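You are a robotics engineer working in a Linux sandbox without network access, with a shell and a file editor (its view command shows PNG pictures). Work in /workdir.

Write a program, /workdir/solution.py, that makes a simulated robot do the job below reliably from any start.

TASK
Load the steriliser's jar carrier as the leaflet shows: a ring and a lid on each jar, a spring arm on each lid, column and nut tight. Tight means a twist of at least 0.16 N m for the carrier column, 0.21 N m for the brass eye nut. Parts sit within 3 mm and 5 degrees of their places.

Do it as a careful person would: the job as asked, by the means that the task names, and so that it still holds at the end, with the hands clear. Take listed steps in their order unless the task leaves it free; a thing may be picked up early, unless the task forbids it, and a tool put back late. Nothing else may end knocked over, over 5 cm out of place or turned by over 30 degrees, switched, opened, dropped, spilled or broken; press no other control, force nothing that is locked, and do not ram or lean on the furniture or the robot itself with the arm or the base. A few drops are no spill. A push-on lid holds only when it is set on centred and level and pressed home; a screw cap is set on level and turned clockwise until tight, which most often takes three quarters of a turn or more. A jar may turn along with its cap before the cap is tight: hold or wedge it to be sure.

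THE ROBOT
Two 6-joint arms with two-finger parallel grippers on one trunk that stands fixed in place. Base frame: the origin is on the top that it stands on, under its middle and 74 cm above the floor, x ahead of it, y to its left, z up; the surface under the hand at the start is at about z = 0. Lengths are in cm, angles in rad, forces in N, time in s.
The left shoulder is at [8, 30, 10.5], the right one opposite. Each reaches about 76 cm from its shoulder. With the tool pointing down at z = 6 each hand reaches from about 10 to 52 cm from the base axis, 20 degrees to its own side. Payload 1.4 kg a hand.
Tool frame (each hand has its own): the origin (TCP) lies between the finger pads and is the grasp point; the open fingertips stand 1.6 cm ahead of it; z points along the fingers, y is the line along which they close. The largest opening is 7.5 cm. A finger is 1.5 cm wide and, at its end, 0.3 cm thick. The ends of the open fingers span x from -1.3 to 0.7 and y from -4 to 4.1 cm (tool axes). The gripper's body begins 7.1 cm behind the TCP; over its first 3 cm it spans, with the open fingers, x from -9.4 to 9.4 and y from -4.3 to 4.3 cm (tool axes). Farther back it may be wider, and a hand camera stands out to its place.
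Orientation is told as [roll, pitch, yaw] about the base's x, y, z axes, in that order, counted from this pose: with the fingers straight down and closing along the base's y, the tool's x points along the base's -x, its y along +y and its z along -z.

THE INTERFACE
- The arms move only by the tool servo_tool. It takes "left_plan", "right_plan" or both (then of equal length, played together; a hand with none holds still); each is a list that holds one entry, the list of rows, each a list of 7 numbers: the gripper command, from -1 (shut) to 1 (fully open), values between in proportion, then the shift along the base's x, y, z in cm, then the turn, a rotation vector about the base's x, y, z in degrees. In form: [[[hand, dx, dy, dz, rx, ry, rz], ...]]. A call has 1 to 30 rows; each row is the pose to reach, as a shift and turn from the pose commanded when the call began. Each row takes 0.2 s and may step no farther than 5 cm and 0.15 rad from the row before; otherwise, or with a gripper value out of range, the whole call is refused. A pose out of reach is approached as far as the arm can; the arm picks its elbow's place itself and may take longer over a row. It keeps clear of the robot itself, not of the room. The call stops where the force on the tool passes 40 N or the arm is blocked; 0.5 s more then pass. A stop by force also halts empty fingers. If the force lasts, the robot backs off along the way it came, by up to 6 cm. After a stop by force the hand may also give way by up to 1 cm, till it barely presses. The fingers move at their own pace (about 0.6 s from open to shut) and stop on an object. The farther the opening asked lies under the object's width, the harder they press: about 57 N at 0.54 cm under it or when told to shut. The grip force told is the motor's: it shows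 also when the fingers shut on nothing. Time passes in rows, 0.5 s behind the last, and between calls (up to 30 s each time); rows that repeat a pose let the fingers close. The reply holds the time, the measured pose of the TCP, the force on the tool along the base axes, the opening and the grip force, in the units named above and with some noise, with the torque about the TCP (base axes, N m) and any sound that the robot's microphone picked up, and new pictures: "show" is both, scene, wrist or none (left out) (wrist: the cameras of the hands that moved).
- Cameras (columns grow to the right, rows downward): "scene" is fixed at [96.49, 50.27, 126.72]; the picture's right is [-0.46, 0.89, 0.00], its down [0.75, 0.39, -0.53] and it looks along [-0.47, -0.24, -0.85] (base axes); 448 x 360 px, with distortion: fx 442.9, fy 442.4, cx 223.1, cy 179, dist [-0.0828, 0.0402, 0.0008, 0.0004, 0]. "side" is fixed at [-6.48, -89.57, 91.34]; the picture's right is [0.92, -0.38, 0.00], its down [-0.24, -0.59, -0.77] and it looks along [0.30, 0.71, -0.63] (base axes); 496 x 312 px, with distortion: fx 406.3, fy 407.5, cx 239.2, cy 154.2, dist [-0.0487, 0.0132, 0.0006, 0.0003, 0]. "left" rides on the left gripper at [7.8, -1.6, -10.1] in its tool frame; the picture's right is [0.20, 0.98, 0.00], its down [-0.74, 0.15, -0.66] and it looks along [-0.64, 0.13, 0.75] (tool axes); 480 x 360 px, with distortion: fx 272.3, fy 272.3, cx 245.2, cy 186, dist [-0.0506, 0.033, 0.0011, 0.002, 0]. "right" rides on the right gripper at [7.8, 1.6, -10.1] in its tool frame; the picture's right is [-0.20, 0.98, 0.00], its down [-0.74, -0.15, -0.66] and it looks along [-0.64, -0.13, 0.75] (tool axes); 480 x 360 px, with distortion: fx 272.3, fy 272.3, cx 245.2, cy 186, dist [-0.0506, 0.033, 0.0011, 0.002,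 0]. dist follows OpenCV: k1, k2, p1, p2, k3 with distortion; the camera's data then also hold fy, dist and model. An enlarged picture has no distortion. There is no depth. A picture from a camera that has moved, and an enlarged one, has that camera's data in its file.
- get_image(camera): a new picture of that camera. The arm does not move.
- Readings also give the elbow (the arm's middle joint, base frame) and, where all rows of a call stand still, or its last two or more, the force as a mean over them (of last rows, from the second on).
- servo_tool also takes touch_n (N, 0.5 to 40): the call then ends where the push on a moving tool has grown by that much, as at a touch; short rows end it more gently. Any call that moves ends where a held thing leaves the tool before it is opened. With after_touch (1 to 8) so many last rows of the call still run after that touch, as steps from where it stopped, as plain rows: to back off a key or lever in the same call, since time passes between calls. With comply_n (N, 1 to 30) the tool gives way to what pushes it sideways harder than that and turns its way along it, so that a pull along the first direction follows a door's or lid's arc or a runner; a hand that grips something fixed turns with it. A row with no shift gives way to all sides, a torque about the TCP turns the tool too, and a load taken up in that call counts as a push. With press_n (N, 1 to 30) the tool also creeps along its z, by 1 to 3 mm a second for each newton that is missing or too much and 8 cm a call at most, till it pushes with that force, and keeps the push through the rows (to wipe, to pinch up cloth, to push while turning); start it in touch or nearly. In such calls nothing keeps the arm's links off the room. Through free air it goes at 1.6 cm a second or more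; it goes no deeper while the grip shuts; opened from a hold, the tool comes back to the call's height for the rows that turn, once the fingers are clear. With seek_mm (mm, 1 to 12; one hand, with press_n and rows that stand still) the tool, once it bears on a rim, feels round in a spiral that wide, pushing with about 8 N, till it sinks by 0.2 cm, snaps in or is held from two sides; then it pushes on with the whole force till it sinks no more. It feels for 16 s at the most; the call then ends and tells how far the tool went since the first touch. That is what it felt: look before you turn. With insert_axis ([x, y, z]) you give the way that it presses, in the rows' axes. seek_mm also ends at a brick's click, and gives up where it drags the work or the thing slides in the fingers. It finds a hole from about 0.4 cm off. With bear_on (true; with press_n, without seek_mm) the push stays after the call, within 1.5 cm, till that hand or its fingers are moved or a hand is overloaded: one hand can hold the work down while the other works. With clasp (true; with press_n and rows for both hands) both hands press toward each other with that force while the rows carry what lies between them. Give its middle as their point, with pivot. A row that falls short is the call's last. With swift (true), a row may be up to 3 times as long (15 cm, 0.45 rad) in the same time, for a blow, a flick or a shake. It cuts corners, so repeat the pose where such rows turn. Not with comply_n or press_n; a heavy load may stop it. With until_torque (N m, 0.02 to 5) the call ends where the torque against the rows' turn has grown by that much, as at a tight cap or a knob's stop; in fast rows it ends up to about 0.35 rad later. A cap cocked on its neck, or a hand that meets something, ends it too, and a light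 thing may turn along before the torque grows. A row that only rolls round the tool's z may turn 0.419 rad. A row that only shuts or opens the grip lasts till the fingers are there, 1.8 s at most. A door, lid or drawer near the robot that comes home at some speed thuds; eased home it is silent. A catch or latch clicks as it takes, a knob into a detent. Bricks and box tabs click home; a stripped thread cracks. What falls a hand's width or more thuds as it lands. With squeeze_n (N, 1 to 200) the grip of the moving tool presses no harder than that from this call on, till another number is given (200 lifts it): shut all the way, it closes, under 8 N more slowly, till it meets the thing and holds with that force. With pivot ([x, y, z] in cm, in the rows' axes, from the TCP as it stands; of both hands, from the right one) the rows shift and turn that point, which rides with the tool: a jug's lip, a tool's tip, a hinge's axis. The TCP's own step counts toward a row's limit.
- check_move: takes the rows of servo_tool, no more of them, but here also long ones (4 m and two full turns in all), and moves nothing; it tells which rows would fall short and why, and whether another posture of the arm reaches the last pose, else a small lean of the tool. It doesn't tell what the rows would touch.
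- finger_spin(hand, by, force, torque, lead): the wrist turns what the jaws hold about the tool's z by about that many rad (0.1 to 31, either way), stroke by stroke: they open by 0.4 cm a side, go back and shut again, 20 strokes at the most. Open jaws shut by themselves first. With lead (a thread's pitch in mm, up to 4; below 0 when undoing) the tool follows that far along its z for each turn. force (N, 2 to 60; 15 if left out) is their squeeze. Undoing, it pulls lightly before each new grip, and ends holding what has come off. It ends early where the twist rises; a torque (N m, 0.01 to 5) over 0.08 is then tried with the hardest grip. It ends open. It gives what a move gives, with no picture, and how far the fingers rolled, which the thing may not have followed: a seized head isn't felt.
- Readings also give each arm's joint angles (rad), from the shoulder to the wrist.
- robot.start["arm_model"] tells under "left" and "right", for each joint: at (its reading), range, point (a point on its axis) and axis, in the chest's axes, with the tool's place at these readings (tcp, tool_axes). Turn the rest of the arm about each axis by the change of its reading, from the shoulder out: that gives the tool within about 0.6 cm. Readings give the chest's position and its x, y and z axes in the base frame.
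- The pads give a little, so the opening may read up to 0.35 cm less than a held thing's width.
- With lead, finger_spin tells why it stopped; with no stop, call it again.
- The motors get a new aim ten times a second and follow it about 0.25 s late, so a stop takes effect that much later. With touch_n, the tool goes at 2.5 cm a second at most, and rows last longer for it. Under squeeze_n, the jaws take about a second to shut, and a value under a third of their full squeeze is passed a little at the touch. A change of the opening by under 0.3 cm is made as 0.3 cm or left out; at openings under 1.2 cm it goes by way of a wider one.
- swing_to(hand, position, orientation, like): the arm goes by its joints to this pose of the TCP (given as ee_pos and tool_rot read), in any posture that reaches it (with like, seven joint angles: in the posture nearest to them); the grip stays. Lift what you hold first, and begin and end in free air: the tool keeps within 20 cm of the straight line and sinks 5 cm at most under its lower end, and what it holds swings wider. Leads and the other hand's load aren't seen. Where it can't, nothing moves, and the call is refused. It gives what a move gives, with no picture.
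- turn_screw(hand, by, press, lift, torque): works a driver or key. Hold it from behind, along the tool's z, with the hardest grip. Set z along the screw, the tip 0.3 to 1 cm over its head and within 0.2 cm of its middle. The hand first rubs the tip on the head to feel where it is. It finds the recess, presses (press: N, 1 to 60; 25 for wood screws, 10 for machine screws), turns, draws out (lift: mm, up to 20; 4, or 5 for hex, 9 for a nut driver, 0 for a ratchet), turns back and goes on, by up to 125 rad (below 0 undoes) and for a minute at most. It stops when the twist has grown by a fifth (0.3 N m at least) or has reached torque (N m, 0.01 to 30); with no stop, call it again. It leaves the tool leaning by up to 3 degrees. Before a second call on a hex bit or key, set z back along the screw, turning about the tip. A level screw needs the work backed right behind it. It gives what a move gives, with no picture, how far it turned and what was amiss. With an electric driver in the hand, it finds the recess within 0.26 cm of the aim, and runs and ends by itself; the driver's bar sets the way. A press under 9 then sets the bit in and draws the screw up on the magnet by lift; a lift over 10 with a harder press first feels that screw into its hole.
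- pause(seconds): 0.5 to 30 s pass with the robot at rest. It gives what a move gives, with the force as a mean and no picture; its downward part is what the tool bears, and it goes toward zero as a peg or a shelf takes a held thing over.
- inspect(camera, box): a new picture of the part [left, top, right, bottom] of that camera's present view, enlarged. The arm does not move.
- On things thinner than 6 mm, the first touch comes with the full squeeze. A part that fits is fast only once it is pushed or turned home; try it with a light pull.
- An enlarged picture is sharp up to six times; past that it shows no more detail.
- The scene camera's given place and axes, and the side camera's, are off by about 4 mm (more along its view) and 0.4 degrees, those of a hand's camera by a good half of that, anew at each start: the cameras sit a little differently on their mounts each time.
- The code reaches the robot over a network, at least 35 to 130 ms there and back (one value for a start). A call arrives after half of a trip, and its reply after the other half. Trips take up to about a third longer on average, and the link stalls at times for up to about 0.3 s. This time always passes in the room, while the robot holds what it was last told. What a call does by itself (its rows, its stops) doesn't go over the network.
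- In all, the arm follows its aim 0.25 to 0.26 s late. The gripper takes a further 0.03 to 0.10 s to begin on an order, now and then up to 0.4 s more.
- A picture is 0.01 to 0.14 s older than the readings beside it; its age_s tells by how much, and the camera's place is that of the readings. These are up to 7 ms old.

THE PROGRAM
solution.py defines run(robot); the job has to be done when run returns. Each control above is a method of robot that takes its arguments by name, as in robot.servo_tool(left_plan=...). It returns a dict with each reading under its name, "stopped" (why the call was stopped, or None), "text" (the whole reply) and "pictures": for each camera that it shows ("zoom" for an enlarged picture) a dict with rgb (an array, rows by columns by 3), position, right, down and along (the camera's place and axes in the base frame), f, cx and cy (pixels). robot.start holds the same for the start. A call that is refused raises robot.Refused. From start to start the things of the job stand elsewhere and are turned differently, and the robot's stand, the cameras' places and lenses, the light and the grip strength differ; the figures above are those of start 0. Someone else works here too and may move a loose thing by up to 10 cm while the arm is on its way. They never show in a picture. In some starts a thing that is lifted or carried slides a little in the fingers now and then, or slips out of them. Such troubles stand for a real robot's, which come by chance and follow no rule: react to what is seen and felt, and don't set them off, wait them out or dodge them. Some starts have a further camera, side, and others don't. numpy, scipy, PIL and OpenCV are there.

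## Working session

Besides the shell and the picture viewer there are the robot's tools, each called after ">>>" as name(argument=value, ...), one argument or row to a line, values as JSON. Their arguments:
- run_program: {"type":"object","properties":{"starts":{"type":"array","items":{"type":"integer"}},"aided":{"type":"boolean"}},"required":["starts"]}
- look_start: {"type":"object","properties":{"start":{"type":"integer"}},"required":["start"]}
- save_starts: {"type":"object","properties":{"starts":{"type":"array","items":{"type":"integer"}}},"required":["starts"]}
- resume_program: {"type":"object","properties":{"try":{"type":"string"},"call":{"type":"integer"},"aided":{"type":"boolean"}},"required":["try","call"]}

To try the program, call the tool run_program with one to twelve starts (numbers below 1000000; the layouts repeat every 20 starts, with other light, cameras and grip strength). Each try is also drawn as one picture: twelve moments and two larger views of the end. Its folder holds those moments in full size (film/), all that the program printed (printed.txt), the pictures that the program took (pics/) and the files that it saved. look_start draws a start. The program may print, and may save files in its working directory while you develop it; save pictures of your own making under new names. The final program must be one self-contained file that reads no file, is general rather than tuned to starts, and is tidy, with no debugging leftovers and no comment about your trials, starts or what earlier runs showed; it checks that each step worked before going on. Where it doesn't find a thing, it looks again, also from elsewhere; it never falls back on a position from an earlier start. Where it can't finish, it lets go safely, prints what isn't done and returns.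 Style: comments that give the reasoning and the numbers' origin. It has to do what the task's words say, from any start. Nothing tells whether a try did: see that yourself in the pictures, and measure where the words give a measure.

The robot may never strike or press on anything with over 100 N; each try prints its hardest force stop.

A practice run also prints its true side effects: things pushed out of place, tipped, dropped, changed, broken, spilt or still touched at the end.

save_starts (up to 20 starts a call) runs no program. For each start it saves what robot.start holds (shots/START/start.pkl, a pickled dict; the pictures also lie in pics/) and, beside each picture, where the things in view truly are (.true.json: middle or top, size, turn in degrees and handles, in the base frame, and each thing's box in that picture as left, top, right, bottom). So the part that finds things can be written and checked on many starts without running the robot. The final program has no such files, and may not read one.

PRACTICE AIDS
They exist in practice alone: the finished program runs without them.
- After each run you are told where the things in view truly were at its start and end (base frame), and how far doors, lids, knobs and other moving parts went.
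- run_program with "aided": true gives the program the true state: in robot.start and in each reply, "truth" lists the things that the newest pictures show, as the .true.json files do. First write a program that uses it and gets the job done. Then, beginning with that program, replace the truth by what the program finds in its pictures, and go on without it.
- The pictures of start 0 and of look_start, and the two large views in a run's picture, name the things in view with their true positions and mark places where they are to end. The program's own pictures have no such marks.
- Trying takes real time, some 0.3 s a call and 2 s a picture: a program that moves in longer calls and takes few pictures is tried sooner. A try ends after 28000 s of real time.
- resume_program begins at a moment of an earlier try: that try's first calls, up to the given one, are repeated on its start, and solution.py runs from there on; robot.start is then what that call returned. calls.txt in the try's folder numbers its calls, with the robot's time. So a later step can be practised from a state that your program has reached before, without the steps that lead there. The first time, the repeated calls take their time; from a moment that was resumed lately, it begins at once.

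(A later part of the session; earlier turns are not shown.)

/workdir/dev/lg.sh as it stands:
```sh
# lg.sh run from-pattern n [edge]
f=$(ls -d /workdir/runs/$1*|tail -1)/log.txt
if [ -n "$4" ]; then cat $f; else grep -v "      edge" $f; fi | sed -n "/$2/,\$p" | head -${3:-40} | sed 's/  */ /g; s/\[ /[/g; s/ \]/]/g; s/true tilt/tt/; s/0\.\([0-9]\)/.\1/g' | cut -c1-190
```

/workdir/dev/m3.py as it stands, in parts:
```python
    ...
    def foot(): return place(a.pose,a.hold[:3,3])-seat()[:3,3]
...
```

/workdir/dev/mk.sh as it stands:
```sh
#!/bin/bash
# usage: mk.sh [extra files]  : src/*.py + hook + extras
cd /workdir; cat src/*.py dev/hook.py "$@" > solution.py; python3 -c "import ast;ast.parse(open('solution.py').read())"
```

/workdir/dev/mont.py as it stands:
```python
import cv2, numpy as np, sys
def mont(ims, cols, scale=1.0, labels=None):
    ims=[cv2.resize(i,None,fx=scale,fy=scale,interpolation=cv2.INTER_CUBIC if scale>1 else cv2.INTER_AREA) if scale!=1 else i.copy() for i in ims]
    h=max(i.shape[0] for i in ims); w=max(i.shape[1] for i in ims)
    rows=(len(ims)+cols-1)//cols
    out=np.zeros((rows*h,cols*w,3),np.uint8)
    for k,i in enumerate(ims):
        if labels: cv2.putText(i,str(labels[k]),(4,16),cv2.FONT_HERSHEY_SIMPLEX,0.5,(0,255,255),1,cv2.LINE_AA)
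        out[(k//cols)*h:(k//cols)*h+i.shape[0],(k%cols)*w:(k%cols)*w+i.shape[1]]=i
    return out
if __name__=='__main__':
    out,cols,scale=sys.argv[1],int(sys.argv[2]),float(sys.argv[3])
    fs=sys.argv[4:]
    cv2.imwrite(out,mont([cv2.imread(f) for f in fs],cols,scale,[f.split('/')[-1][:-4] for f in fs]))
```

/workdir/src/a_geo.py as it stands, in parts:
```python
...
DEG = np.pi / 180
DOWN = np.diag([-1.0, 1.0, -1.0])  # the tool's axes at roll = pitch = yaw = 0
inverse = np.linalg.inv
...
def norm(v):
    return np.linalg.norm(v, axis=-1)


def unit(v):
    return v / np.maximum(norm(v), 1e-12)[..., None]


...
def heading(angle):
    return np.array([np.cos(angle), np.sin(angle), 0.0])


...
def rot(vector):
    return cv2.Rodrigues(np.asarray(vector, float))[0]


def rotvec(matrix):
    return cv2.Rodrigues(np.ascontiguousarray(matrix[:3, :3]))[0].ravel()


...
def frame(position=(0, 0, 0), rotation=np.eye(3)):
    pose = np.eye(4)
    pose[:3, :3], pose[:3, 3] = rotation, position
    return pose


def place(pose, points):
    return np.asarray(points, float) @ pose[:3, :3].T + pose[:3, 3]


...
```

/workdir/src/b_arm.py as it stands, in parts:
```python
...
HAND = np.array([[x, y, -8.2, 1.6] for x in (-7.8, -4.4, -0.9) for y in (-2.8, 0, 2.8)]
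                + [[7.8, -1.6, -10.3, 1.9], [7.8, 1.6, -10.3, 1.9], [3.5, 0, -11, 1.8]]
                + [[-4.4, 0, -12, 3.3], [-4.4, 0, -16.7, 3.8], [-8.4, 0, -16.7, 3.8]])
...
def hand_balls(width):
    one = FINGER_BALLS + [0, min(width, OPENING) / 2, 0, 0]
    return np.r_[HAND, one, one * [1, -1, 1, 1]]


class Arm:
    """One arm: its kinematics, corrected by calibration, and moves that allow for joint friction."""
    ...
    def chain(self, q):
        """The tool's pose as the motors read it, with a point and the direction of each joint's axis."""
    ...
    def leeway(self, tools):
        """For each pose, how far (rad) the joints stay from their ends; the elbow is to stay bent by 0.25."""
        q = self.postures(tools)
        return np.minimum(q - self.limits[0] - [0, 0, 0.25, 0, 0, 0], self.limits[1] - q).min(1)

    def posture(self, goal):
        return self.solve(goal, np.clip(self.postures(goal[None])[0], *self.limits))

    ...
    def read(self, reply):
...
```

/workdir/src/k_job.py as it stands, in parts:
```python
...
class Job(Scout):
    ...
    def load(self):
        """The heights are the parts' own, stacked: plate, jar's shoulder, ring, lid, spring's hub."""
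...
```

```bash
cd /workdir; cat dev/b7.py dev/q5.py dev/q2.py dev/x2.py; cat dev/fk.sh; wc -l dev/fake.py
```

```text
exec(open('/workdir/dev/ld.py').read())
exec(open('/workdir/dev/st.py').read())
import time
def setup(run):
    job,T=state(run); V=lvs(run); W=true_frame(job,T); vs=[v for v in V if v.tag=='survey']
    for side in ('left','right'):
        cal=[v for v in V if v.tag=='cal' and v.side==side][-8:]; pl=place(job.plate.pose,np.concatenate([circle(r,.8) for r in (2,4,6,8,9.5)]))
        g=np.median(np.concatenate([hues(v.sample(v.rgb,v.pixels(pl)))[v.sees(v.pixels(pl))] for v in cal]),0)
        for v in vs:
            if v.side==side: v.grey=g
    return job,T,W,vs
def check(run,verbose=False):
    job,T,W,vs=setup(run); t0=time.time(); room=Room((job.left,job.right)); room.ground=G=map_ground(vs,job.plate,np.array([job.left.foot,job.right.foot])); room.parts=[job.plate]; room.unknown=0
    im=np.zeros(G.to_mat.shape+(3,),np.uint8); im[G.to_clear<0]=(60,110,160); im[G.to_mat<0]=(160,110,60); im[G.to_tall<0]=255
    out=run[4:]
    for k in KINDS_:
        ps=detect(k,vs,room,k.count,[k.level]); room.parts+=ps; out+=' %s'%k.__name__[:3]
        for t in [t for t in T if kind_of(t['name']) is k]:
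            c=place(W,np.array(t['centre'])); p=min(ps,key=lambda p:norm(p.middle-c),default=None)
            if p is None or norm(p.middle-c)>1.5: out+=' MISS(%.0f,%.0f)'%tuple(c[:2]); continue
            out+=' %.0f/%.0f'%(10*norm(p.middle-c),abs(between(p.axis,Z)/DEG-t['tilt']))
        for p in ps:
            for q in place(p.pose,p.hull): cv2.circle(im,tuple(((q[:2]-G.points[0,0,:2])/.5).round().astype(int)[::-1]),0,(0,255,0))
    cv2.imwrite('/workdir/v/map_%s.png'%run[-2:],im[::-1,::-1]); print(out,'%.0fs'%(time.time()-t0),flush=True); return job,room
KINDS_=(Ring,Lid,Nut,Jar,Spring,Column)
if __name__=='__main__':
    for run in sys.argv[1:]: check(run)
exec(open('/workdir/dev/ld.py').read()); exec(open('/workdir/dev/st.py').read())
run=sys.argv[1]; job,T=state(run,0); c=place(job.W,np.array([float(x) for x in sys.argv[2].split(',')]))
ims=[];L=[]
for v in lvs(run)[22:42]:
    u=v.pixels(c)
    if v.sees(u[None])[0] and (c-v.pose[:3,3])@v.pose[:3,2]>0:
        s=v.focal[0]/norm(c-v.pose[:3,3]); k=200/(22*s); M=np.array([[k,0,100-k*u[0]],[0,k,100-k*u[1]]])
        ims.append(cv2.warpAffine(bgr(v),M,(200,200))); h=hues(cv2.GaussianBlur(v.rgb,(0,0),.7))-v.grey; L.append('%d %s'%(v.n,v.sample(h,u[None])[0]))
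        print(L[-1])
g=job.room.ground; print(g.at(g.to_tall,c),g.at(g.to_clear,c))
vs=[v for v in lvs(run)[22:42] if v.focal[0]<300]
print(candidates(Column,vs,[1.9],(g.to_tall>-1.5)&(g.to_clear<1)))
print(candidates(Column,vs,[1.9],1))
m=np.stack([share(vs,Column.coloured,1.9)[0],(g.to_clear<1)*.3,(g.to_tall<=-1.5)*.5],-1); m=cv2.resize((m*255).astype(np.uint8)[::-1,::-1],None,fx=3,fy=3)
a=mont(ims,4,1,[l.split()[0] for l in L]); W=max(a.shape[1],m.shape[1]); pad=lambda x:np.pad(x,((0,0),(0,W-x.shape[1]),(0,0)))
cv2.imwrite('v/a.png',np.vstack([pad(a),pad(m)]))
exec(open('/workdir/dev/ld.py').read())
import re
out=pickle.load(open('runs/036_start42/probe.pkl','rb'))
class R: start=pickle.load(open('shots/2/start.pkl','rb'))
arms={s:Arm(R,s) for s in('left','right')}
for side,d,lean,roll,h,t in out:
    a=arms[side]
    m=re.search(r'row (\d+): ([^;]*)',t)
    if not m: print(side,d,lean,roll,h,t[:60]); continue
    i=int(m.group(1)); r=31-i
    tool=a.leaning(a.foot+r*heading(d*DEG)+h*Z,lean*DEG,roll*DEG)
    b=hand_balls(7.5); p=place(tool,b[:,:3])
    own=norm(p-a.foot-Z*np.clip(p[:,2:],0,11))-b[:,3]; pole=norm(p[:,:2])-b[:,3]
    if 'body' in m.group(2) or 'itself' in m.group(2): print(side[0],d,lean,roll,h,'r',r,m.group(2)[14:],'own %.1f'%own.min(),p[own.argmin()]-a.foot,own.argmin(),'pole %.1f'%pole.min(),'lee %.2f'%a.leeway(tool[None])[0])
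print(set(re.sub(r'[\d.]+','',re.search(r'row (\d+): ([^;]*)',o[-1]).group(2)) for o in out if re.search(r'row (\d+): ([^;]*)',o[-1])))

def run(robot):
    print(robot.start['text'][:1500])
    for i,cam in enumerate(('scene','side')):
        try:
            r=robot.get_image(camera=cam); v=View(r['pictures'][cam]); P=np.array([32.7,12.2,10]); u=v.pixels(P); s=v.size[0]/6; sz=np.array([s,s*v.size[1]/v.size[0]])*1.4; c=np.clip(u-sz/2,0,v.size-sz)
            r=robot.inspect(camera=cam,box=[int(x) for x in (*c,*(c+sz))]); cv2.imwrite('p%d.png'%i,r['pictures']['zoom']['rgb'][:,:,::-1])
        except robot.Refused as e: print(e)
    cv2.imwrite('p2.png',robot.get_image(camera='left')['pictures']['left']['rgb'][:,:,::-1])
cd /workdir; ls -d runs/030* runs/031* | sed 's/runs.//' | xargs -P2 -n1 python3 -W ignore dev/fake.py 2>&1 | tail -${1:-40}
40 dev/fake.py
```

```bash
cd /workdir; ls runs | tail -22; bash dev/lg.sh 037_start47 "FILL 1" 30; grep -h "call .* text" runs/03[4-7]*/log.txt | sed 's/#[0-9]* v[0-9]* *//; s/call [0-9]*//' | sed 's/[0-9.]\+/N/g' | cut -c1-220 | sort | uniq -c | sort -rn | head -20
```

```text
034_start34
034_start35
034_start36
034_start37
035_start38
035_start39
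035_start40
035_start42
035_start43
035_start44
036_start42
037_start41
037_start45
037_start46
037_start47
037_start49
037_start50
037_start51
037_start60
037_start62
037_start63
038_start46
#127 v57 FILL 1 column t=24.1
#127 v57 take left column [22.74 44.02 1.81] lean 55 tool z [.72 -.06 -.69]
#131 v57 [call 131 text: left hand out of reach, approached as far as the arm can: row 15 (row 15: the arm would meet the robot's body; short by .4 cm and .035 rad) left joints allow a turn 
#132 v58 see column True .63 moved [-.16 .3 .15] .6deg tilt 95.3 err [.21 .42 .06] tt 95
#133 v58 [call 133 text: left hand out of reach, approached as far as the arm can: row 1 (row 1: the arm would meet the robot's body; short by 1.3 cm and .035 rad) left joints allow a turn a
#134 v58 [call 134 text: left hand out of reach, approached as far as the arm can: row 1 (row 1: the arm would meet the robot's body; short by .6 cm and .017 rad) left joints allow a turn ab
#135 v58 [call 135 text: left hand out of reach, approached as far as the arm can: row 1 (row 1: the arm would meet the robot's body; short by .6 cm and .017 rad) left joints allow a turn ab
#136 v59 see column True .63 moved [-.02 0. .01] .0deg tilt 95.2 err [.18 .42 .07] tt 95
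#137 v59 [call 137 text: left hand out of reach, approached as far as the arm can: row 1 (row 1: the arm would meet the robot's body; short by 1.1 cm and .035 rad) left joints allow a turn a
#138 v59 [call 138 text: left hand out of reach, approached as far as the arm can: row 1 (row 1: the arm would meet the robot's body; short by .6 cm and .017 rad) left joints allow a turn ab
#139 v59 [call 139 text: left hand out of reach, approached as far as the arm can: row 1 (row 1: the arm would meet the robot's body; short by .7 cm and .017 rad) left joints allow a turn ab
#140 v59 [call 140 text: left hand out of reach, approached as far as the arm can: row 1 (row 1: the arm would meet the robot's body; short by .7 cm and .017 rad) left joints allow a turn ab
#141 v59 [call 141 text: left hand out of reach, approached as far as the arm can: row 1 (row 1: the arm would meet the robot's body; short by .7 cm and .017 rad) left joints allow a turn ab
#142 v59 shut w .0 gf .0 miss [-4.46 .21 4.78] F [1. 2.7 1.2] [-.5 3.6 .4] dt 2.4
#145 v59 !! take Lost the column is not where it was
#145 v59 SEARCH column [22.55 44.32 1.97]
#158 v65 confirm column True .53 [22.68 44.06 1.97] moved .1 tilt 95.2 err [.32 .16 .07] tt 95
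#158 v65 take left column [22.68 44.06 1.97] lean 55 tool z [.72 -.06 -.69]
#160 v65 [call 160 text: left hand out of reach, approached as far as the arm can: row 17 (row 17: the arm would meet the robot's body; short by .6 cm and .0 rad) left joints allow a turn ab
#161 v66 see column True .59 moved [.12 .18 -.05] .8deg tilt 95.9 err [.44 .34 .02] tt 95
#162 v66 [call 162 text: left hand out of reach, approached as far as the arm can: row 1 (row 1: the arm would meet the robot's body; short by 1.1 cm and .017 rad) left joints allow a turn a
#163 v66 [call 163 text: left hand out of reach, approached as far as the arm can: row 1 (row 1: the arm would meet the robot's body; short by .7 cm and .017 rad) left joints allow a turn ab
#164 v66 [call 164 text: left hand out of reach, approached as far as the arm can: row 1 (row 1: the arm would meet the robot's body; short by .8 cm and .017 rad) left joints allow a turn ab
#165 v67 see column True .63 moved [-.09 0. .04] .6deg tilt 95.4 err [.35 .34 .06] tt 95
#166 v67 [call 166 text: left hand out of reach, approached as far as the arm can: row 1 (row 1: the arm would meet the robot's body; short by .7 cm and .017 rad) left joints allow a turn ab
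#167 v67 [call 167 text: left hand out of reach, approached as far as the arm can: row 1 (row 1: the arm would meet the robot's body; short by .9 cm and .017 rad) left joints allow a turn ab
#168 v67 [call 168 text: left hand out of reach, approached as far as the arm can: row 1 (row 1: the arm would meet the robot's body; short by .9 cm and .017 rad) left joints allow a turn ab
#169 v67 [call 169 text: left hand out of reach, approached as far as the arm can: row 1 (row 1: the arm would meet the robot's body; short by .9 cm and .017 rad) left joints allow a turn ab
#170 v67 [call 170 text: left hand out of reach, approached as far as the arm can: row 1 (row 1: the arm would meet the robot's body; short by .8 cm and .017 rad) left joints allow a turn ab
#171 v67 shut w .0 gf 14.0 miss [-4.05 .53 5.21] F [1. 2.4 1.1] [.5 3.4 .5] dt 2.3
    360 [ text: left hand out of reach, approached as far as the arm can: row N (row N: the arm would meet the robot's body; short by N cm and N rad) left joints allow a turn about the tool's z of: [N, -N]]
     48 [ text: left hand out of reach, approached as far as the arm can: row N (row N: the arm would meet the robot's body; short by N cm and N rad) left joints allow a turn about the tool's z of: [N, N]]
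      2 [ text: left joints allow a turn about the tool's z of: [N, -N] heard: thud]
      1 [ text: left joints allow a turn about the tool's z of: [N, -N] heard: thud stopped in row N (left hand): the held thing left the tool; the commanded pose is now the measured one]
      1 [ text: left hand out of reach, approached as far as the arm can: row N (row N: joint N at its end (N is at the shoulder); short by N cm and N rad) left joints allow a turn about the tool's z of: [N, -N]]
```

View /workdir/start0/pics/000_scene.png

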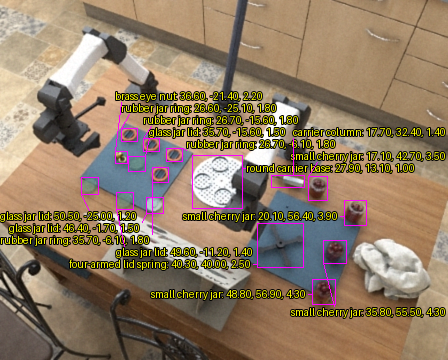

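```bash
cd /workdir; grep -v "      edge" runs/037_start47/log.txt | sed -n '/#171/,$p' | sed 's/left hand out of reach, approached as far as the arm can//; s/left joints allow.*//' | cut -c1-150 | head -70; grep -l "robot's body" runs/03[4-7]*/log.txt; python3 dev/q2.py | head -70
```

```text
#171 v67     shut w 0.0 gf 14.0 miss [-4.05  0.53  5.21] F [1.  2.4 1.1] [0.5 3.4 0.5] dt 2.3
#174 v67 !! take Lost the column is not where it was
#174 v67 SEARCH column [22.72 44.24  1.96]
#187 v73   confirm column True 0.65 [22.57 44.21  1.23] moved 0.9 tilt 95.4 err [ 0.2   0.31 -0.67] true tilt 95
#187 v73  take left column [22.57 44.21  1.23] lean 50 tool z [ 0.72  0.13 -0.69]
#190 v73    [call 190 text: : row 14 (row 14: the arm would meet the robot's body; short by 1.1 cm and 0.0 rad) 
#191 v74    see column  True 0.67 moved [ 0.09 -0.07  0.69] 0.6deg tilt 96.1 err [0.29 0.24 0.02] true tilt 95
#192 v74    [call 192 text: : row 1 (row 1: the arm would meet the robot's body; short by 1.4 cm and 0.017 rad) 
#193 v74    [call 193 text: : row 1 (row 1: the arm would meet the robot's body; short by 0.7 cm and 0.017 rad) 
#194 v74    [call 194 text: : row 1 (row 1: the arm would meet the robot's body; short by 0.8 cm and 0.017 rad) 
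#195 v75    see column  True 0.66 moved [-0.02 -0.   -0.01] 0.1deg tilt 96.0 err [0.27 0.24 0.02] true tilt 95
#196 v75    [call 196 text: : row 1 (row 1: the arm would meet the robot's body; short by 0.8 cm and 0.017 rad) 
#197 v75    [call 197 text: : row 1 (row 1: the arm would meet the robot's body; short by 0.9 cm and 0.017 rad) 
#198 v75    [call 198 text: : row 1 (row 1: the arm would meet the robot's body; short by 1.0 cm and 0.017 rad) 
#199 v75    [call 199 text: : row 1 (row 1: the arm would meet the robot's body; short by 0.9 cm and 0.017 rad) 
#200 v75    [call 200 text: : row 1 (row 1: the arm would meet the robot's body; short by 0.9 cm and 0.017 rad) 
#201 v75     shut w 0.0 gf 19.0 miss [-2.7   1.15  5.17] F [1.6 2.3 0.7] [1.  1.7 0.9] dt 2.4
#204 v75    [call 204 text: : row 1 (row 1: the arm would meet the robot's body; short by 1.4 cm and 0.035 rad) 
#204 v75 !! take Lost the column is not where it was
#204 v75 SEARCH column [22.64 44.14  1.92]
#217 v81   confirm column True 0.71 [22.67 44.11  1.9 ] moved 0.1 tilt 95.7 err [ 0.31  0.22 -0.  ] true tilt 95
#217 v81  take left column [22.67 44.11  1.9 ] lean 55 tool z [ 0.72 -0.06 -0.69]
#220 v81    [call 220 text: : row 15 (row 15: the arm would meet the robot's body; short by 0.5 cm and 0.0 rad) 
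#221 v82    see column  True 0.63 moved [-0.05  0.11  0.13] 0.5deg tilt 95.3 err [0.25 0.33 0.13] true tilt 95
#222 v82    [call 222 text: : row 1 (row 1: the arm would meet the robot's body; short by 1.1 cm and 0.017 rad) 
#223 v82    [call 223 text: : row 1 (row 1: the arm would meet the robot's body; short by 1.0 cm and 0.017 rad) 
#224 v82    [call 224 text: : row 1 (row 1: the arm would meet the robot's body; short by 0.8 cm and 0.017 rad) 
#225 v83    see column  True 0.63 moved [ 0.   -0.02 -0.01] 0.2deg tilt 95.1 err [0.25 0.31 0.12] true tilt 95
#226 v83    [call 226 text: : row 1 (row 1: the arm would meet the robot's body; short by 0.9 cm and 0.017 rad) 
#227 v83    [call 227 text: : row 1 (row 1: the arm would meet the robot's body; short by 0.9 cm and 0.017 rad) 
#228 v83    [call 228 text: : row 1 (row 1: the arm would meet the robot's body; short by 0.8 cm and 0.017 rad) 
#229 v83    [call 229 text: : row 1 (row 1: the arm would meet the robot's body; short by 0.8 cm and 0.017 rad) 
#230 v83    [call 230 text: : row 1 (row 1: the arm would meet the robot's body; short by 0.8 cm and 0.017 rad) 
#231 v83     shut w 0.0 gf 2.6 miss [-4.21  0.54  4.89] F [1.6 3.6 0. ] [0.5 3.  1.1] dt 2.4
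#234 v83 !! take Lost the column is not where it was
#234 v83 SEARCH column [22.62 44.2   2.02]
#247 v89   confirm column True 0.59 [22.63 44.22  1.78] moved 0.8 tilt 95.9 err [ 0.26  0.33 -0.12] true tilt 95
#247 v89  take left column [22.63 44.22  1.78] lean 55 tool z [ 0.73 -0.06 -0.69]
#250 v90    see column  True 0.64 moved [-0.06  0.03  0.19] 0.8deg tilt 95.2 err [0.2  0.36 0.07] true tilt 95
#251 v90    [call 251 text: : row 1 (row 1: the arm would meet the robot's body; short by 0.3 cm and 0.0 rad) 
#252 v90    [call 252 text: : row 1 (row 1: the arm would meet the robot's body; short by 0.7 cm and 0.017 rad) 
#253 v90    [call 253 text: : row 1 (row 1: the arm would meet the robot's body; short by 0.8 cm and 0.017 rad) 
#254 v91    see column  True 0.63 moved [ 0.03 -0.1   0.  ] 0.4deg tilt 95.1 err [0.24 0.26 0.07] true tilt 95
#255 v91    [call 255 text: : row 1 (row 1: the arm would meet the robot's body; short by 0.8 cm and 0.017 rad) 
#256 v91    [call 256 text: : row 1 (row 1: the arm would meet the robot's body; short by 0.8 cm and 0.017 rad) 
#257 v91    [call 257 text: : row 1 (row 1: the arm would meet the robot's body; short by 0.8 cm and 0.017 rad) 
#258 v91    [call 258 text: : row 1 (row 1: the arm would meet the robot's body; short by 0.8 cm and 0.017 rad) 
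#259 v91    [call 259 text: : row 1 (row 1: the arm would meet the robot's body; short by 0.8 cm and 0.017 rad) 
#260 v91     shut w 0.0 gf 13.7 miss [-3.42  0.61  4.08] F [-1.5  2.6  1.2] [-0.7  2.7  1.1] dt 2.4
#263 v91 !! take Lost the column is not where it was
#263 v91 SEARCH column [22.6  44.15  1.97]
#276 v97   confirm column True 0.70 [22.6  44.12  1.58] moved 0.3 tilt 94.7 err [ 0.23  0.23 -0.32] true tilt 95
#276 v97  take left column [22.6  44.12  1.58] lean 40 tool z [ 0.75  0.31 -0.58]
#279 v97    [call 279 text: : row 14 (row 14: the arm would meet the robot's body; short by 0.8 cm and 0.0 rad) 
#280 v97    [call 280 text: : row 1 (row 1: the arm would meet the robot's body; short by 1.3 cm and 0.035 rad) 
#281 v97    [call 281 text: : row 1 (row 1: the arm would meet the robot's body; short by 1.4 cm and 0.035 rad) 
#282 v97    [call 282 text: : row 5 (row 5: the arm would meet the robot's body; short by 1.3 cm and 0.0 rad) 
#283 v97    [call 283 text: : row 1 (row 1: the arm would meet the robot's body; short by 1.4 cm and 0.017 rad) 
#284 v97    [call 284 text: : row 1 (row 1: the arm would meet the robot's body; short by 1.4 cm and 0.017 rad) 
#285 v97    [call 285 text: : row 1 (row 1: the arm would meet the robot's body; short by 1.7 cm and 0.017 rad) 
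#286 v97    [call 286 text: : row 1 (row 1: the arm would meet the robot's body; short by 1.8 cm and 0.017 rad) 
#287 v97    [call 287 text: : row 1 (row 1: the arm would meet the robot's body; short by 1.6 cm and 0.017 rad) 
#287 v97 !! take Failed the left arm finds no way to [21. 43.  6.]
#287 v97  take left column [22.6  44.12  1.58] lean 40 tool z [ 0.75  0.31 -0.58]
#289 v97    [call 289 text: : row 1 (row 1: the arm would meet the robot's body; short by 1.9 cm and 0.017 rad) 
#290 v97    [call 290 text: : row 1 (row 1: the arm would meet the robot's body; short by 2.0 cm and 0.017 rad) 
#291 v97    [call 291 text: : row 1 (row 1: the arm would meet the robot's body; short by 2.0 cm and 0.017 rad) 
#292 v97    [call 292 text: : row 1 (row 1: the arm would meet the robot's body; short by 1.4 cm and 0.017 rad) 
#293 v97    [call 293 text: : row 1 (row 1: the arm would meet the robot's body; short by 1.4 cm and 0.017 rad) 
#294 v97    [call 294 text: : row 1 (row 1: the arm would meet the robot's body; short by 1.4 cm and 0.017 rad) 
runs/035_start42/log.txt
runs/037_start47/log.txt
runs/037_start49/log.txt
runs/037_start62/log.txt
runs/037_start63/log.txt
l -90 -25 0 2.5 r 30 meet the robot's body own 25.7 [ -1.6  -27.28  15.13] 9 pole 1.3 lee 0.07
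l -90 -25 55 2.5 r 30 meet the robot's body own 26.1 [  1.86 -26.22   2.72] 16 pole -0.9 lee 0.09
l -90 -25 -55 2.5 r 30 meet the robot's body own 26.1 [ -1.86 -26.22   2.72] 40 pole -0.4 lee 0.09
l -90 -25 100 2.5 r 25 meet the robot's body own 20.6 [ -0.19 -20.8    2.91] 15 pole 0.2 lee 0.20
l -90 0 0 2.5 r 30 meet the robot's body own 20.4 [ -1.6 -22.2  12.8] 9 pole -0.1 lee 0.57
l -90 0 0 8 r 30 meet the robot's body own 21.5 [ -1.6 -22.2  18.3] 9 pole -0.1 lee 0.36
l -90 0 55 2.5 r 30 meet the robot's body own 23.0 [ -5.47 -24.22  12.8 ] 10 pole 1.5 lee 0.59
l -90 0 55 8 r 28 meet the robot's body own 22.1 [ -5.47 -22.22  18.3 ] 10 pole 3.1 lee 0.39
l -90 0 -55 2.5 r 30 meet the robot's body own 23.0 [  5.47 -24.22  12.8 ] 9 pole -0.8 lee 0.59
l -90 0 -55 8 r 30 meet the robot's body own 24.0 [  5.47 -24.22  18.3 ] 9 pole -0.8 lee 0.37
l -90 0 100 2.5 r 30 meet the robot's body own 23.3 [  4.83 -24.07   9.3 ] 36 pole 0.1 lee 0.46
l -90 0 100 8 r 30 meet the robot's body own 23.6 [  4.83 -24.07  14.8 ] 36 pole 0.1 lee 0.39
l -90 20 0 2.5 r 30 meet the robot's body own 17.3 [ -1.6  -19.15   9.51] 9 pole -0.1 lee 0.86
l -90 20 0 8 r 30 meet the robot's body own 17.7 [ -1.6  -19.15  15.01] 9 pole -0.1 lee 0.75
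l -90 20 55 2.5 r 30 meet the robot's body own 19.8 [ -5.47 -21.04  10.2 ] 10 pole 2.8 lee 0.78
l -90 20 55 8 r 28 meet the robot's body own 18.5 [ -5.47 -19.04  15.7 ] 10 pole 2.3 lee 0.76
l -90 20 -55 2.5 r 30 meet the robot's body own 19.8 [  5.47 -21.04  10.2 ] 9 pole -2.3 lee 0.78
l -90 20 -55 8 r 30 meet the robot's body own 20.3 [  5.47 -21.04  15.7 ] 9 pole -2.3 lee 0.77
l -90 20 100 2.5 r 30 meet the robot's body own 21.1 [  4.33 -23.57  17.93] 13 pole -0.3 lee 0.49
l -90 20 100 8 r 30 meet the robot's body own 21.4 [  4.83 -22.1   12.36] 36 pole -0.3 lee 0.49
l -90 40 0 2.5 r 30 meet the robot's body own 15.6 [ -1.6  -17.4    5.38] 9 pole -0.2 lee 0.50
l -90 40 0 8 r 30 meet the robot's body own 15.6 [ -1.6  -17.4   10.88] 9 pole -0.2 lee 0.66
l -90 40 55 2.5 r 30 meet the robot's body own 17.8 [ -5.47 -18.95   6.67] 10 pole 2.5 lee 0.43
l -90 40 55 8 r 28 meet the robot's body own 15.9 [ -5.47 -16.95  12.17] 10 pole 2.9 lee 0.54
l -90 40 -55 2.5 r 30 meet the robot's body own 17.8 [  5.47 -18.95   6.67] 9 pole -0.4 lee 0.43
l -90 40 -55 8 r 30 meet the robot's body own 17.9 [  5.47 -18.95  12.17] 9 pole -0.4 lee 0.59
l -90 40 100 2.5 r 20 meet the robot's body own 6.6 [ 4.33 -8.68 14.8 ] 13 pole 8.5 lee 0.09
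l -90 40 100 8 r 30 meet the robot's body own 17.5 [  4.33 -18.68  20.3 ] 13 pole 2.7 lee 0.46
l -45 -25 0 2.5 r 10 meet the robot's body own 6.6 [ 4.02 -6.28 15.13] 9 pole 19.2 lee 0.38
l -45 -25 55 2.5 r 8 meet the robot's body own 4.4 [ 4.29 -1.67  2.72] 16 pole 17.7 lee 0.34
l -45 -25 -55 2.5 r 11 meet the robot's body own 7.3 [ 3.79 -6.41  2.72] 40 pole 14.6 lee 0.35
l -45 -25 100 2.5 r 11 meet the robot's body own 6.6 [ 4.67 -4.95  2.91] 15 pole 15.7 lee 0.28
l -45 0 0 2.5 r 15 meet the robot's body own 5.7 [ 6.22 -3.96 12.8 ] 10 pole 19.2 lee 0.60
l -45 0 0 8 r 12 meet the robot's body own 6.7 [ 4.1  -1.84 18.3 ] 10 pole 19.2 lee 0.31
l -45 0 55 2.5 r 11 meet the robot's body own 5.9 [-0.18 -7.56 12.8 ] 10 pole 18.4 lee 0.47
l -45 0 55 8 r 10 meet the robot's body own 6.1 [ 6.38 -2.57 11.6 ] 30 pole 18.9 lee 0.23
l -45 0 -55 2.5 r 13 meet the robot's body own 7.3 [ 8.97 -1.23 12.8 ] 9 pole 14.8 lee 0.52
l -45 0 -55 8 r 10 meet the robot's body own 6.1 [ 2.57 -6.38 11.6 ] 54 pole 14.9 lee 0.23
l -45 0 100 2.5 r 13 meet the robot's body own 6.6 [ 6.91 -3.73  9.3 ] 37 pole 16.1 lee 0.44
l -45 0 100 8 r 12 meet the robot's body own 6.3 [ 5.91 -3.79 13.2 ] 33 pole 16.3 lee 0.21
l -45 20 0 2.5 r 19 meet the robot's body own 6.4 [ 4.63 -6.89  9.51] 9 pole 19.2 lee 0.49
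l -45 20 0 8 r 17 meet the robot's body own 5.6 [ 5.48 -3.22 15.01] 10 pole 19.2 lee 0.58
l -45 20 55 2.5 r 12 meet the robot's body own 4.4 [-1.72 -6.02 10.2 ] 10 pole 19.6 lee 0.31
l -45 20 55 8 r 12 meet the robot's body own 5.9 [-1.72 -6.02 15.7 ] 10 pole 19.6 lee 0.38
l -45 20 -55 2.5 r 15 meet the robot's body own 6.3 [ 8.14 -0.4  10.2 ] 9 pole 14.9 lee 0.36
l -45 20 -55 8 r 13 meet the robot's body own 6.4 [ 6.73  1.01 15.7 ] 9 pole 15.4 lee 0.42
l -45 20 100 2.5 r 15 meet the robot's body own 6.6 [ 6.92 -3.73  7.02] 37 pole 16.4 lee 0.27
l -45 20 100 8 r 14 meet the robot's body own 5.8 [ 6.21 -3.03 12.52] 37 pole 16.5 lee 0.38
l -45 40 0 2.5 r 23 meet the robot's body own 8.6 [ 6.23 -8.49  5.38] 9 pole 19.3 lee 0.30
l -45 40 0 8 r 21 meet the robot's body own 6.7 [ 4.81 -7.07 10.88] 9 pole 19.2 lee 0.47
l -45 40 55 2.5 r 14 meet the robot's body own 4.3 [ 1.79 -5.84  9.64] 11 pole 19.9 lee 0.16
l -45 40 55 8 r 14 meet the robot's body own 4.4 [-1.78 -5.95 12.17] 10 pole 19.9 lee 0.38
l -45 40 -55 2.5 r 16 meet the robot's body own 5.5 [7.37 0.37 6.67] 9 pole 15.2 lee 0.15
l -45 40 -55 8 r 14 meet the robot's body own 4.4 [ 5.95  1.78 12.17] 9 pole 15.9 lee 0.38
l -45 40 100 2.5 r 18 meet the robot's body own 5.0 [ 7.79 -1.66 14.8 ] 13 pole 16.5 lee 0.08
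l -45 40 100 8 r 15 meet the robot's body own 5.5 [ 4.57 -5.03  9.98] 38 pole 17.2 lee 0.31
l 0 -25 0 2.5 r 10 meet the robot's body own 6.6 [ 7.28 -1.6  15.13] 9 pole 29.4 lee 0.38
l 0 -25 55 2.5 r 8 meet the robot's body own 4.4 [4.22 1.86 2.72] 16 pole 25.6 lee 0.34
l 0 -25 -55 2.5 r 8 meet the robot's body own 4.4 [ 4.22 -1.86  2.72] 40 pole 25.5 lee 0.34
l 0 -25 100 2.5 r 9 meet the robot's body own 4.6 [ 4.8  -0.19  2.91] 15 pole 27.3 lee 0.27
l 0 0 0 2.5 r 15 meet the robot's body own 5.7 [ 7.2 -1.6 12.8] 9 pole 29.4 lee 0.60
l 0 0 0 8 r 12 meet the robot's body own 6.7 [ 4.2 -1.6 18.3] 9 pole 28.3 lee 0.31
l 0 0 55 2.5 r 11 meet the robot's body own 5.9 [ 5.22 -5.47 12.8 ] 10 pole 24.7 lee 0.47
l 0 0 55 8 r 10 meet the robot's body own 6.1 [ 6.33  2.69 11.6 ] 30 pole 24.2 lee 0.23
l 0 0 -55 2.5 r 11 meet the robot's body own 5.9 [ 5.22  5.47 12.8 ] 9 pole 25.7 lee 0.47
l 0 0 -55 8 r 10 meet the robot's body own 6.1 [ 6.33 -2.69 11.6 ] 54 pole 25.0 lee 0.23
l 0 0 100 2.5 r 13 meet the robot's body own 6.6 [7.53 2.25 9.3 ] 37 pole 27.0 lee 0.44
l 0 0 100 8 r 12 meet the robot's body own 6.3 [ 6.86  1.5  13.2 ] 33 pole 26.4 lee 0.21
l 0 20 0 2.5 r 19 meet the robot's body own 6.4 [ 8.15 -1.6   9.51] 9 pole 29.8 lee 0.49
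l 0 20 0 8 r 17 meet the robot's body own 5.6 [ 6.15 -1.6  15.01] 9 pole 29.0 lee 0.58
```

```bash
cd /workdir; python3 dev/q2.py | awk '$1=="l" && $2>=45 && $5==2.5' | cut -c1-110 | sed "s/meet the robot's body//"; for s in 49 62 63; do echo == $s; grep -v "      edge" runs/037_start$s/log.txt | grep -B2 "robot's body" | grep -v "robot's body" | grep -E "take|set down|put" | cut -c1-150 | head; grep -c "robot's body" runs/037_start$s/log.txt; done
```

```text
l 60 -25 0 2.5 r 10  own 6.6 [ 5.03  5.51 15.13] 9 pole 35.3 lee 0.38
l 60 -25 55 2.5 r 13  own 9.2 [3.   8.91 2.72] 16 pole 39.4 lee 0.34
l 60 -25 -55 2.5 r 8  own 4.4 [3.72 2.72 2.72] 40 pole 33.9 lee 0.34
l 60 -25 100 2.5 r 13  own 8.6 [4.57 7.53 2.91] 15 pole 38.7 lee 0.29
l 60 0 0 2.5 r 15  own 5.7 [ 2.21  7.04 12.8 ] 10 pole 35.2 lee 0.60
l 60 0 55 2.5 r 14  own 8.1 [ 8.85  4.38 12.8 ] 10 pole 35.5 lee 0.55
l 60 0 -55 2.5 r 11  own 5.9 [-2.13  7.25 12.8 ] 9 pole 35.5 lee 0.47
l 60 0 100 2.5 r 15  own 8.5 [2.81 9.37 9.3 ] 37 pole 38.8 lee 0.49
l 60 20 0 2.5 r 19  own 6.4 [5.46 6.26 9.51] 9 pole 36.1 lee 0.49
l 60 20 55 2.5 r 16  own 7.0 [ 8.26  3.36 10.2 ] 10 pole 34.4 lee 0.37
l 60 20 -55 2.5 r 13  own 4.9 [-2.72  6.24 10.2 ] 9 pole 34.5 lee 0.33
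l 60 20 100 2.5 r 18  own 9.5 [ 3.32 10.24  7.02] 37 pole 39.1 lee 0.32
l 60 40 0 2.5 r 21  own 6.7 [5.59 6.48 5.38] 9 pole 36.4 lee 0.26
l 60 40 55 2.5 r 18  own 6.9 [8.21 3.28 6.67] 10 pole 34.3 lee 0.17
l 60 40 -55 2.5 r 22  own 10.3 [ 0.74 12.22  6.67] 9 pole 38.8 lee 0.22
l 60 40 100 2.5 r 19  own 5.8 [ 0.09  8.82 14.8 ] 13 pole 35.5 lee 0.08
== 49
5
== 62
#128 v57  take left column [24.01 38.18  2.19] lean 105 tool z [ 0.37 -0.15 -0.92]
#158 v65  take left column [23.88 38.15  2.5 ] lean 105 tool z [ 0.38 -0.15 -0.91]
#188 v73  take left column [24.02 38.09  2.26] lean 105 tool z [ 0.39 -0.16 -0.91]
24
== 63
10
```

View /workdir/start0/pics/000_side.png

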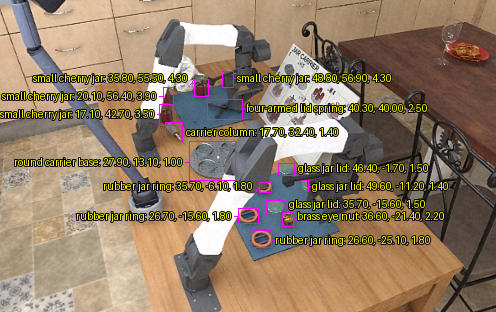

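```bash
cd /workdir; cat > dev/x3.py <<'EOF'

def run(robot):
    rng=np.random.default_rng(1); out=[]
    arms={s:Arm(robot,s) for s in('left','right')}
    for it in range(900):
        a=arms['left' if it%5 else 'right']
        for _ in range(300):
            d,lean,side,roll,h=rng.uniform([-110,-25,-45,-112,1.5],[130,70,45,112,14]); 
            if it%2: h=rng.uniform(1.5,5); 
            d*=np.sign(a.foot[1])
            R=rot(Z*d*DEG)@rot(-Y*lean*DEG)@rot(X*side*DEG)@rot(Z*roll*DEG)@DOWN
            r0=rng.uniform(24,32); p0=a.foot+r0*heading(d*DEG)+h*Z
            v=unit(a.foot+Y*rng.uniform(-10,10)+h*Z-p0)
            T=np.array([frame(p0+v*0.6*i,R) for i in range(26)])
            lee=a.leeway(T)
            if lee[:12].min()>0.1 and (place(T[0],HAND[:,:3])[:,2]-HAND[:,3]).min()>0.3: break
        q0=a.posture(T[0])
        if q0 is None: continue
        qs=[a.q+(q0-a.q)*s for s in(.25,.5,.75)]
        P=[a.chain(q)[0] for q in qs]+list(T); S=a.told
        rows=[[1,*(p[:3,3]-S[:3,3]),*rotvec(p@inverse(S))/DEG] for p in P]
        try: t=robot.check_move(**{a.side+'_plan':[np.array(rows).tolist()]})['text']
        except robot.Refused as e: t='REF '+str(e)
        out.append((a.side,T,t))
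    pickle.dump(out,open('probe.pkl','wb'))
EOF
bash dev/mk.sh dev/x3.py
```

```text
(no output)
```

>>> run_program(
  starts=[47],
  aided=true,
)

```text
start 47: the program ran to its end; ended at 67 s after 900 calls; force stops 0; side effects: none; picture: runs/039_start47/film.png
truly, at the start (base frame, cm): round carrier base middle [25.5, 21.5, 1.0], turned 179.0 degrees; small cherry jar middle [10.1, 67.3, 3.5], turned 81.0 degrees; rubber jar ring middle [26.8, 4.0, 1.8], turned -90.0 degrees; glass jar lid middle [36.8, -3.8, 1.5], turned 79.0 degrees; small cherry jar middle [25.4, 55.9, 4.3], turned 118.0 degrees; rubber jar ring middle [26.8, -5.5, 1.8], turned -90.0 degrees; glass jar lid middle [35.8, -15.0, 1.5], turned -90.0 degrees; small cherry jar middle [36.5, 64.8, 4.3], turned -90.0 degrees; rubber jar ring middle [26.8, -15.0, 1.8], turned -90.0 degrees; glass jar lid middle [44.8, 4.0, 1.5], turned -90.0 degrees; small cherry jar middle [47.4, 57.1, 4.3], turned -162.0 degrees; rubber jar ring middle [35.8, 4.0, 1.8], turned -90.0 degrees; glass jar lid middle [49.8, -8.0, 1.3], turned -55.0 degrees; four-armed lid spring middle [39.2, 42.8, 1.8], turned -3.0 degrees; carrier column middle [21.6, 43.9, 1.9], turned 120.0 degrees; brass eye nut middle [45.6, -20.8, 1.4], turned -150.0 degrees
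truly, at the end (base frame, cm): round carrier base middle [25.5, 21.5, 1.0], turned 179.0 degrees; small cherry jar middle [10.1, 67.3, 3.5], turned 81.0 degrees; rubber jar ring middle [26.8, 4.0, 1.8], turned -90.0 degrees; glass jar lid middle [36.8, -3.8, 1.5], turned 79.0 degrees; small cherry jar middle [25.4, 55.9, 4.3], turned 118.0 degrees; rubber jar ring middle [26.8, -5.5, 1.8], turned -90.0 degrees; glass jar lid middle [35.8, -15.0, 1.5], turned -90.0 degrees; small cherry jar middle [36.5, 64.8, 4.3], turned -90.0 degrees; rubber jar ring middle [26.8, -15.0, 1.8], turned -90.0 degrees; glass jar lid middle [44.8, 4.0, 1.5], turned -90.0 degrees; small cherry jar middle [47.4, 57.1, 4.3], turned -162.0 degrees; rubber jar ring middle [35.8, 4.0, 1.8], turned -90.0 degrees; glass jar lid middle [49.8, -8.0, 1.3], turned -55.0 degrees; four-armed lid spring middle [39.2, 42.8, 1.8], turned -3.0 degrees; carrier column middle [21.6, 43.9, 1.9], turned 120.0 degrees; brass eye nut middle [45.6, -20.8, 1.4], turned -150.0 degrees
```

```bash
cd /workdir; cat > dev/q6.py <<'EOF'
exec(open('/workdir/dev/ld.py').read())
import re,collections
out=pickle.load(open('runs/039_start47/probe.pkl','rb'))
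class R: start=pickle.load(open('shots/7/start.pkl','rb'))
arms={s:Arm(R,s) for s in('left','right')}
print(out[1][2][:600])
C=collections.Counter(); blocked=[]; free=[]
for side,T,t in out:
    m=re.findall(r'row (\d+): ([^;]*)',t)
    C[re.sub(r'[\d.]+','',m[0][1]) if m else t[:40]]+=1
    if not m: free+=[(side,x) for x in T[::3]]; continue
    i=int(m[0][0])-4
    if i<1: continue
    free+=[(side,x) for x in T[:i][::-3]]
    if 'body' in m[0][1]: blocked.append((side,T[i],T[i-1]))
print(C,len(blocked),len(free))
pickle.dump((blocked,free),open('dev/guard.pkl','wb'))
EOF
python3 dev/q6.py
```

```text
left hand would fall short: row 28, 29 (row 28: the arm would meet the robot's body; short by 0.3 cm and 0.0 rad; no clear posture reaches the last pose from here; it does with the tool turned by [0.07, 0.175, -0.175] rad about the base axes)
Counter({"the arm would meet the robot's body": 578, 'every row is in reach': 253, 'joint  at its end ( is at the shoulder)': 65, 'joint ,  at its end ( is at the shoulder)': 3, "the arm can't take that pose from this posture": 1}) 482 5702
```

```bash
cd /workdir; cat > dev/q7.py <<'EOF'
exec(open('/workdir/dev/ld.py').read())
blocked,free=pickle.load(open('dev/guard.pkl','rb'))
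class R: start=pickle.load(open('shots/7/start.pkl','rb'))
arms={s:Arm(R,s) for s in('left','right')}
b=hand_balls(7.5)
def loc(L): return np.array([place(T[1],b[:,:3])-arms[T[0]].foot for T in L]),np.array([place(T[1],b[:,:3]) for T in L])
(B,Bw),(F,Fw)=loc(blocked),loc(free)
def gaps(P,W,own=6.7,L=0,r=0,h=0,pole=6,xo=0):
    g1=(norm(P-Z*np.clip(P[...,2:],0,11))-own-b[:,3]).min(1)
    g2=(norm(P-Y*np.clip(P[...,1:2],-L,L)-h*Z-xo*X)-r-b[:,3]).min(1)
    g3=(norm(W[...,:2])-pole-b[:,3]).min(1)
    return np.c_[g1,g2,g3]
g=gaps(B,Bw); print('now: blocked gap pct',np.percentile(g.min(1),[50,75,90,95,99,100]),'free<0',np.mean(gaps(F,Fw).min(1)<0))
import matplotlib; matplotlib.use('Agg'); import matplotlib.pyplot as plt
fig,ax=plt.subplots(1,3,figsize=(15,5))
for k,(idx,n) in enumerate(((slice(0,9),'body'),(slice(9,12),'cam'),(slice(15,None),'fingers'))):
    P=F[:,idx].reshape(-1,3); s=np.abs(P[:,0])<4; ax[k].plot(P[s,1],P[s,2],'.',ms=1); ax[k].set_title(n); ax[k].set_xlim(-20,20); ax[k].set_ylim(0,25); ax[k].grid()
plt.tight_layout(); plt.savefig('v/a.png',dpi=70)
for L,r,h in itertools.product((4,6,8,10),(5,6,6.7,7.5,8.5),(0,2)):
    g=gaps(B,Bw,L=L,r=r,h=h).min(1); print(L,r,h,np.percentile(g,[50,90,95,99,100]),'miss>0.3: %d'%(g>.3).sum(),'free<0 %.3f'%np.mean(gaps(F,Fw,L=L,r=r,h=h).min(1)<0))
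EOF
python3 dev/q7.py
```

```text
now: blocked gap pct [-0.49  0.49  2.17  3.08  3.89  4.29] free<0 0.09628200631357418Traceback (most recent call last):
  File "/workdir/dev/q7.py", line 14, in <module>
    import matplotlib; matplotlib.use('Agg'); import matplotlib.pyplot as plt
    ^^^^^^^^^^^^^^^^^
ModuleNotFoundError: No module named 'matplotlib'
```

View /workdir/v/a.png

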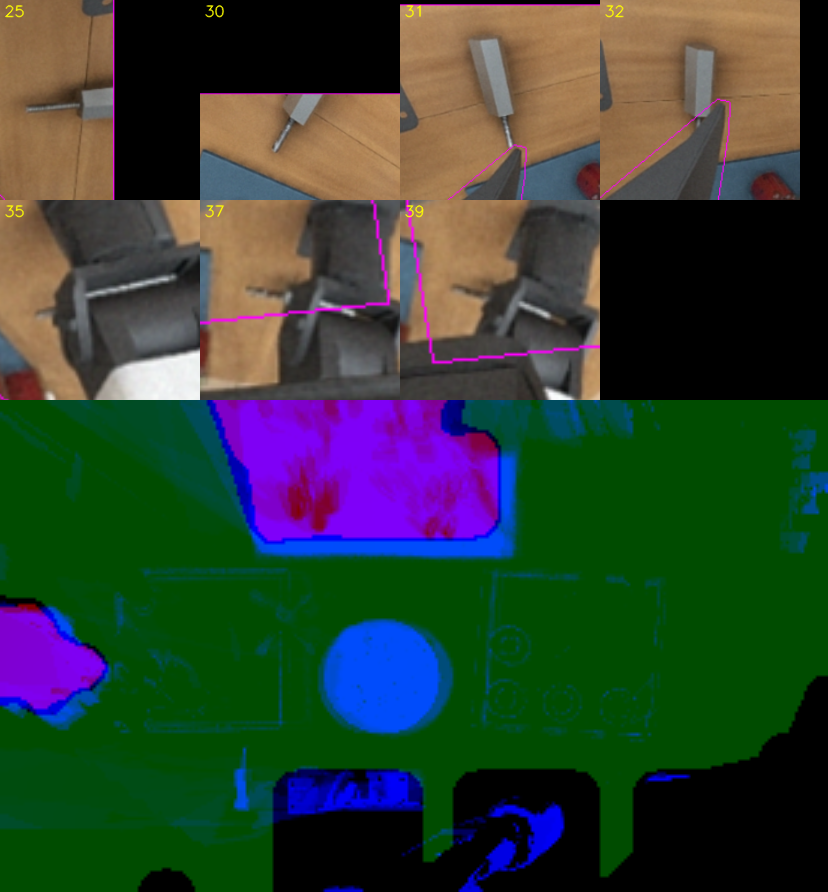

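```bash
cd /workdir; python3 - <<'EOF'
s=open('dev/q7.py').read()
i=s.index('import matplotlib'); j=s.index('for L,r,h')
open('dev/q7.py','w').write(s[:i]+s[j:])
EOF
python3 dev/q7.py
```

```text
now: blocked gap pct [-0.49  0.49  2.17  3.08  3.89  4.29] free<0 0.09628200631357418
4 5 0 [-0.49  2.08  2.74  3.4   3.96] miss>0.3: 131 free<0 0.097
4 5 2 [-0.51  1.77  2.12  2.84  3.01] miss>0.3: 127 free<0 0.098
4 6 0 [-0.52  1.66  2.04  2.84  3.08] miss>0.3: 124 free<0 0.098
4 6 2 [-0.56  0.96  1.42  1.89  2.07] miss>0.3: 114 free<0 0.104
4 6.7 0 [-0.56  1.15  1.64  2.19  2.61] miss>0.3: 112 free<0 0.102
4 6.7 2 [-0.65  0.55  0.78  1.19  1.37] miss>0.3: 75 free<0 0.113
4 7.5 0 [-0.63  0.65  1.1   1.45  1.81] miss>0.3: 85 free<0 0.112
4 7.5 2 [-0.93  0.02  0.3   0.6   0.91] miss>0.3: 23 free<0 0.137
4 8.5 0 [-0.92  0.11  0.28  0.71  0.91] miss>0.3: 23 free<0 0.139
4 8.5 2 [-1.54 -0.32 -0.12  0.51  0.91] miss>0.3: 9 free<0 0.183
6 5 0 [-0.52  1.37  1.82  2.38  2.79] miss>0.3: 120 free<0 0.098
6 5 2 [-0.57  0.68  0.97  1.26  1.5 ] miss>0.3: 94 free<0 0.104
6 6 0 [-0.6   0.73  1.08  1.48  1.86] miss>0.3: 87 free<0 0.105
6 6 2 [-0.77  0.06  0.25  0.6   0.91] miss>0.3: 21 free<0 0.124
6 6.7 0 [-0.68  0.34  0.61  0.93  1.16] miss>0.3: 53 free<0 0.116
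6 6.7 2 [-1.12 -0.19  0.09  0.56  0.91] miss>0.3: 14 free<0 0.147
6 7.5 0 [-0.97 -0.08  0.19  0.6   0.91] miss>0.3: 13 free<0 0.139
6 7.5 2 [-1.65 -0.28 -0.1   0.51  0.91] miss>0.3: 9 free<0 0.179
6 8.5 0 [-1.52 -0.29 -0.1   0.56  0.91] miss>0.3: 7 free<0 0.181
6 8.5 2 [-2.53 -0.41 -0.15  0.36  0.91] miss>0.3: 6 free<0 0.239
8 5 0 [-0.61  0.67  0.96  1.39  1.75] miss>0.3: 79 free<0 0.104
8 5 2 [-0.86 -0.07  0.2   0.7   0.91] miss>0.3: 16 free<0 0.125
8 6 0 [-0.79  0.14  0.39  0.78  0.96] miss>0.3: 29 free<0 0.123
8 6 2 [-1.34 -0.17  0.14  0.56  0.91] miss>0.3: 14 free<0 0.158
8 6.7 0 [-1.05 -0.13  0.14  0.6   0.91] miss>0.3: 14 free<0 0.145
8 6.7 2 [-1.87 -0.28 -0.03  0.56  0.91] miss>0.3: 11 free<0 0.190
8 7.5 0 [-1.49 -0.19 -0.02  0.56  0.91] miss>0.3: 9 free<0 0.174
8 7.5 2 [-2.57 -0.3  -0.11  0.51  0.91] miss>0.3: 7 free<0 0.225
8 8.5 0 [-2.24 -0.31 -0.11  0.56  0.91] miss>0.3: 7 free<0 0.228
8 8.5 2 [-3.39 -0.46 -0.21  0.27  0.91] miss>0.3: 5 free<0 0.290
10 5 0 [-0.77  0.25  0.53  0.94  1.19] miss>0.3: 40 free<0 0.121
10 5 2 [-1.25 -0.13  0.14  0.68  0.91] miss>0.3: 15 free<0 0.153
10 6 0 [-1.11 -0.1   0.17  0.7   0.96] miss>0.3: 15 free<0 0.150
10 6 2 [-1.82 -0.19 -0.    0.56  0.91] miss>0.3: 11 free<0 0.195
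10 6.7 0 [-1.47 -0.15  0.1   0.56  0.91] miss>0.3: 12 free<0 0.178
10 6.7 2 [-2.25 -0.29 -0.1   0.56  0.91] miss>0.3: 11 free<0 0.229
10 7.5 0 [-1.96 -0.26 -0.03  0.56  0.91] miss>0.3: 9 free<0 0.213
10 7.5 2 [-2.83 -0.35 -0.12  0.51  0.91] miss>0.3: 7 free<0 0.274
10 8.5 0 [-2.58 -0.36 -0.12  0.56  0.91] miss>0.3: 7 free<0 0.269
10 8.5 2 [-3.65 -0.53 -0.22  0.27  0.91] miss>0.3: 5 free<0 0.338
```

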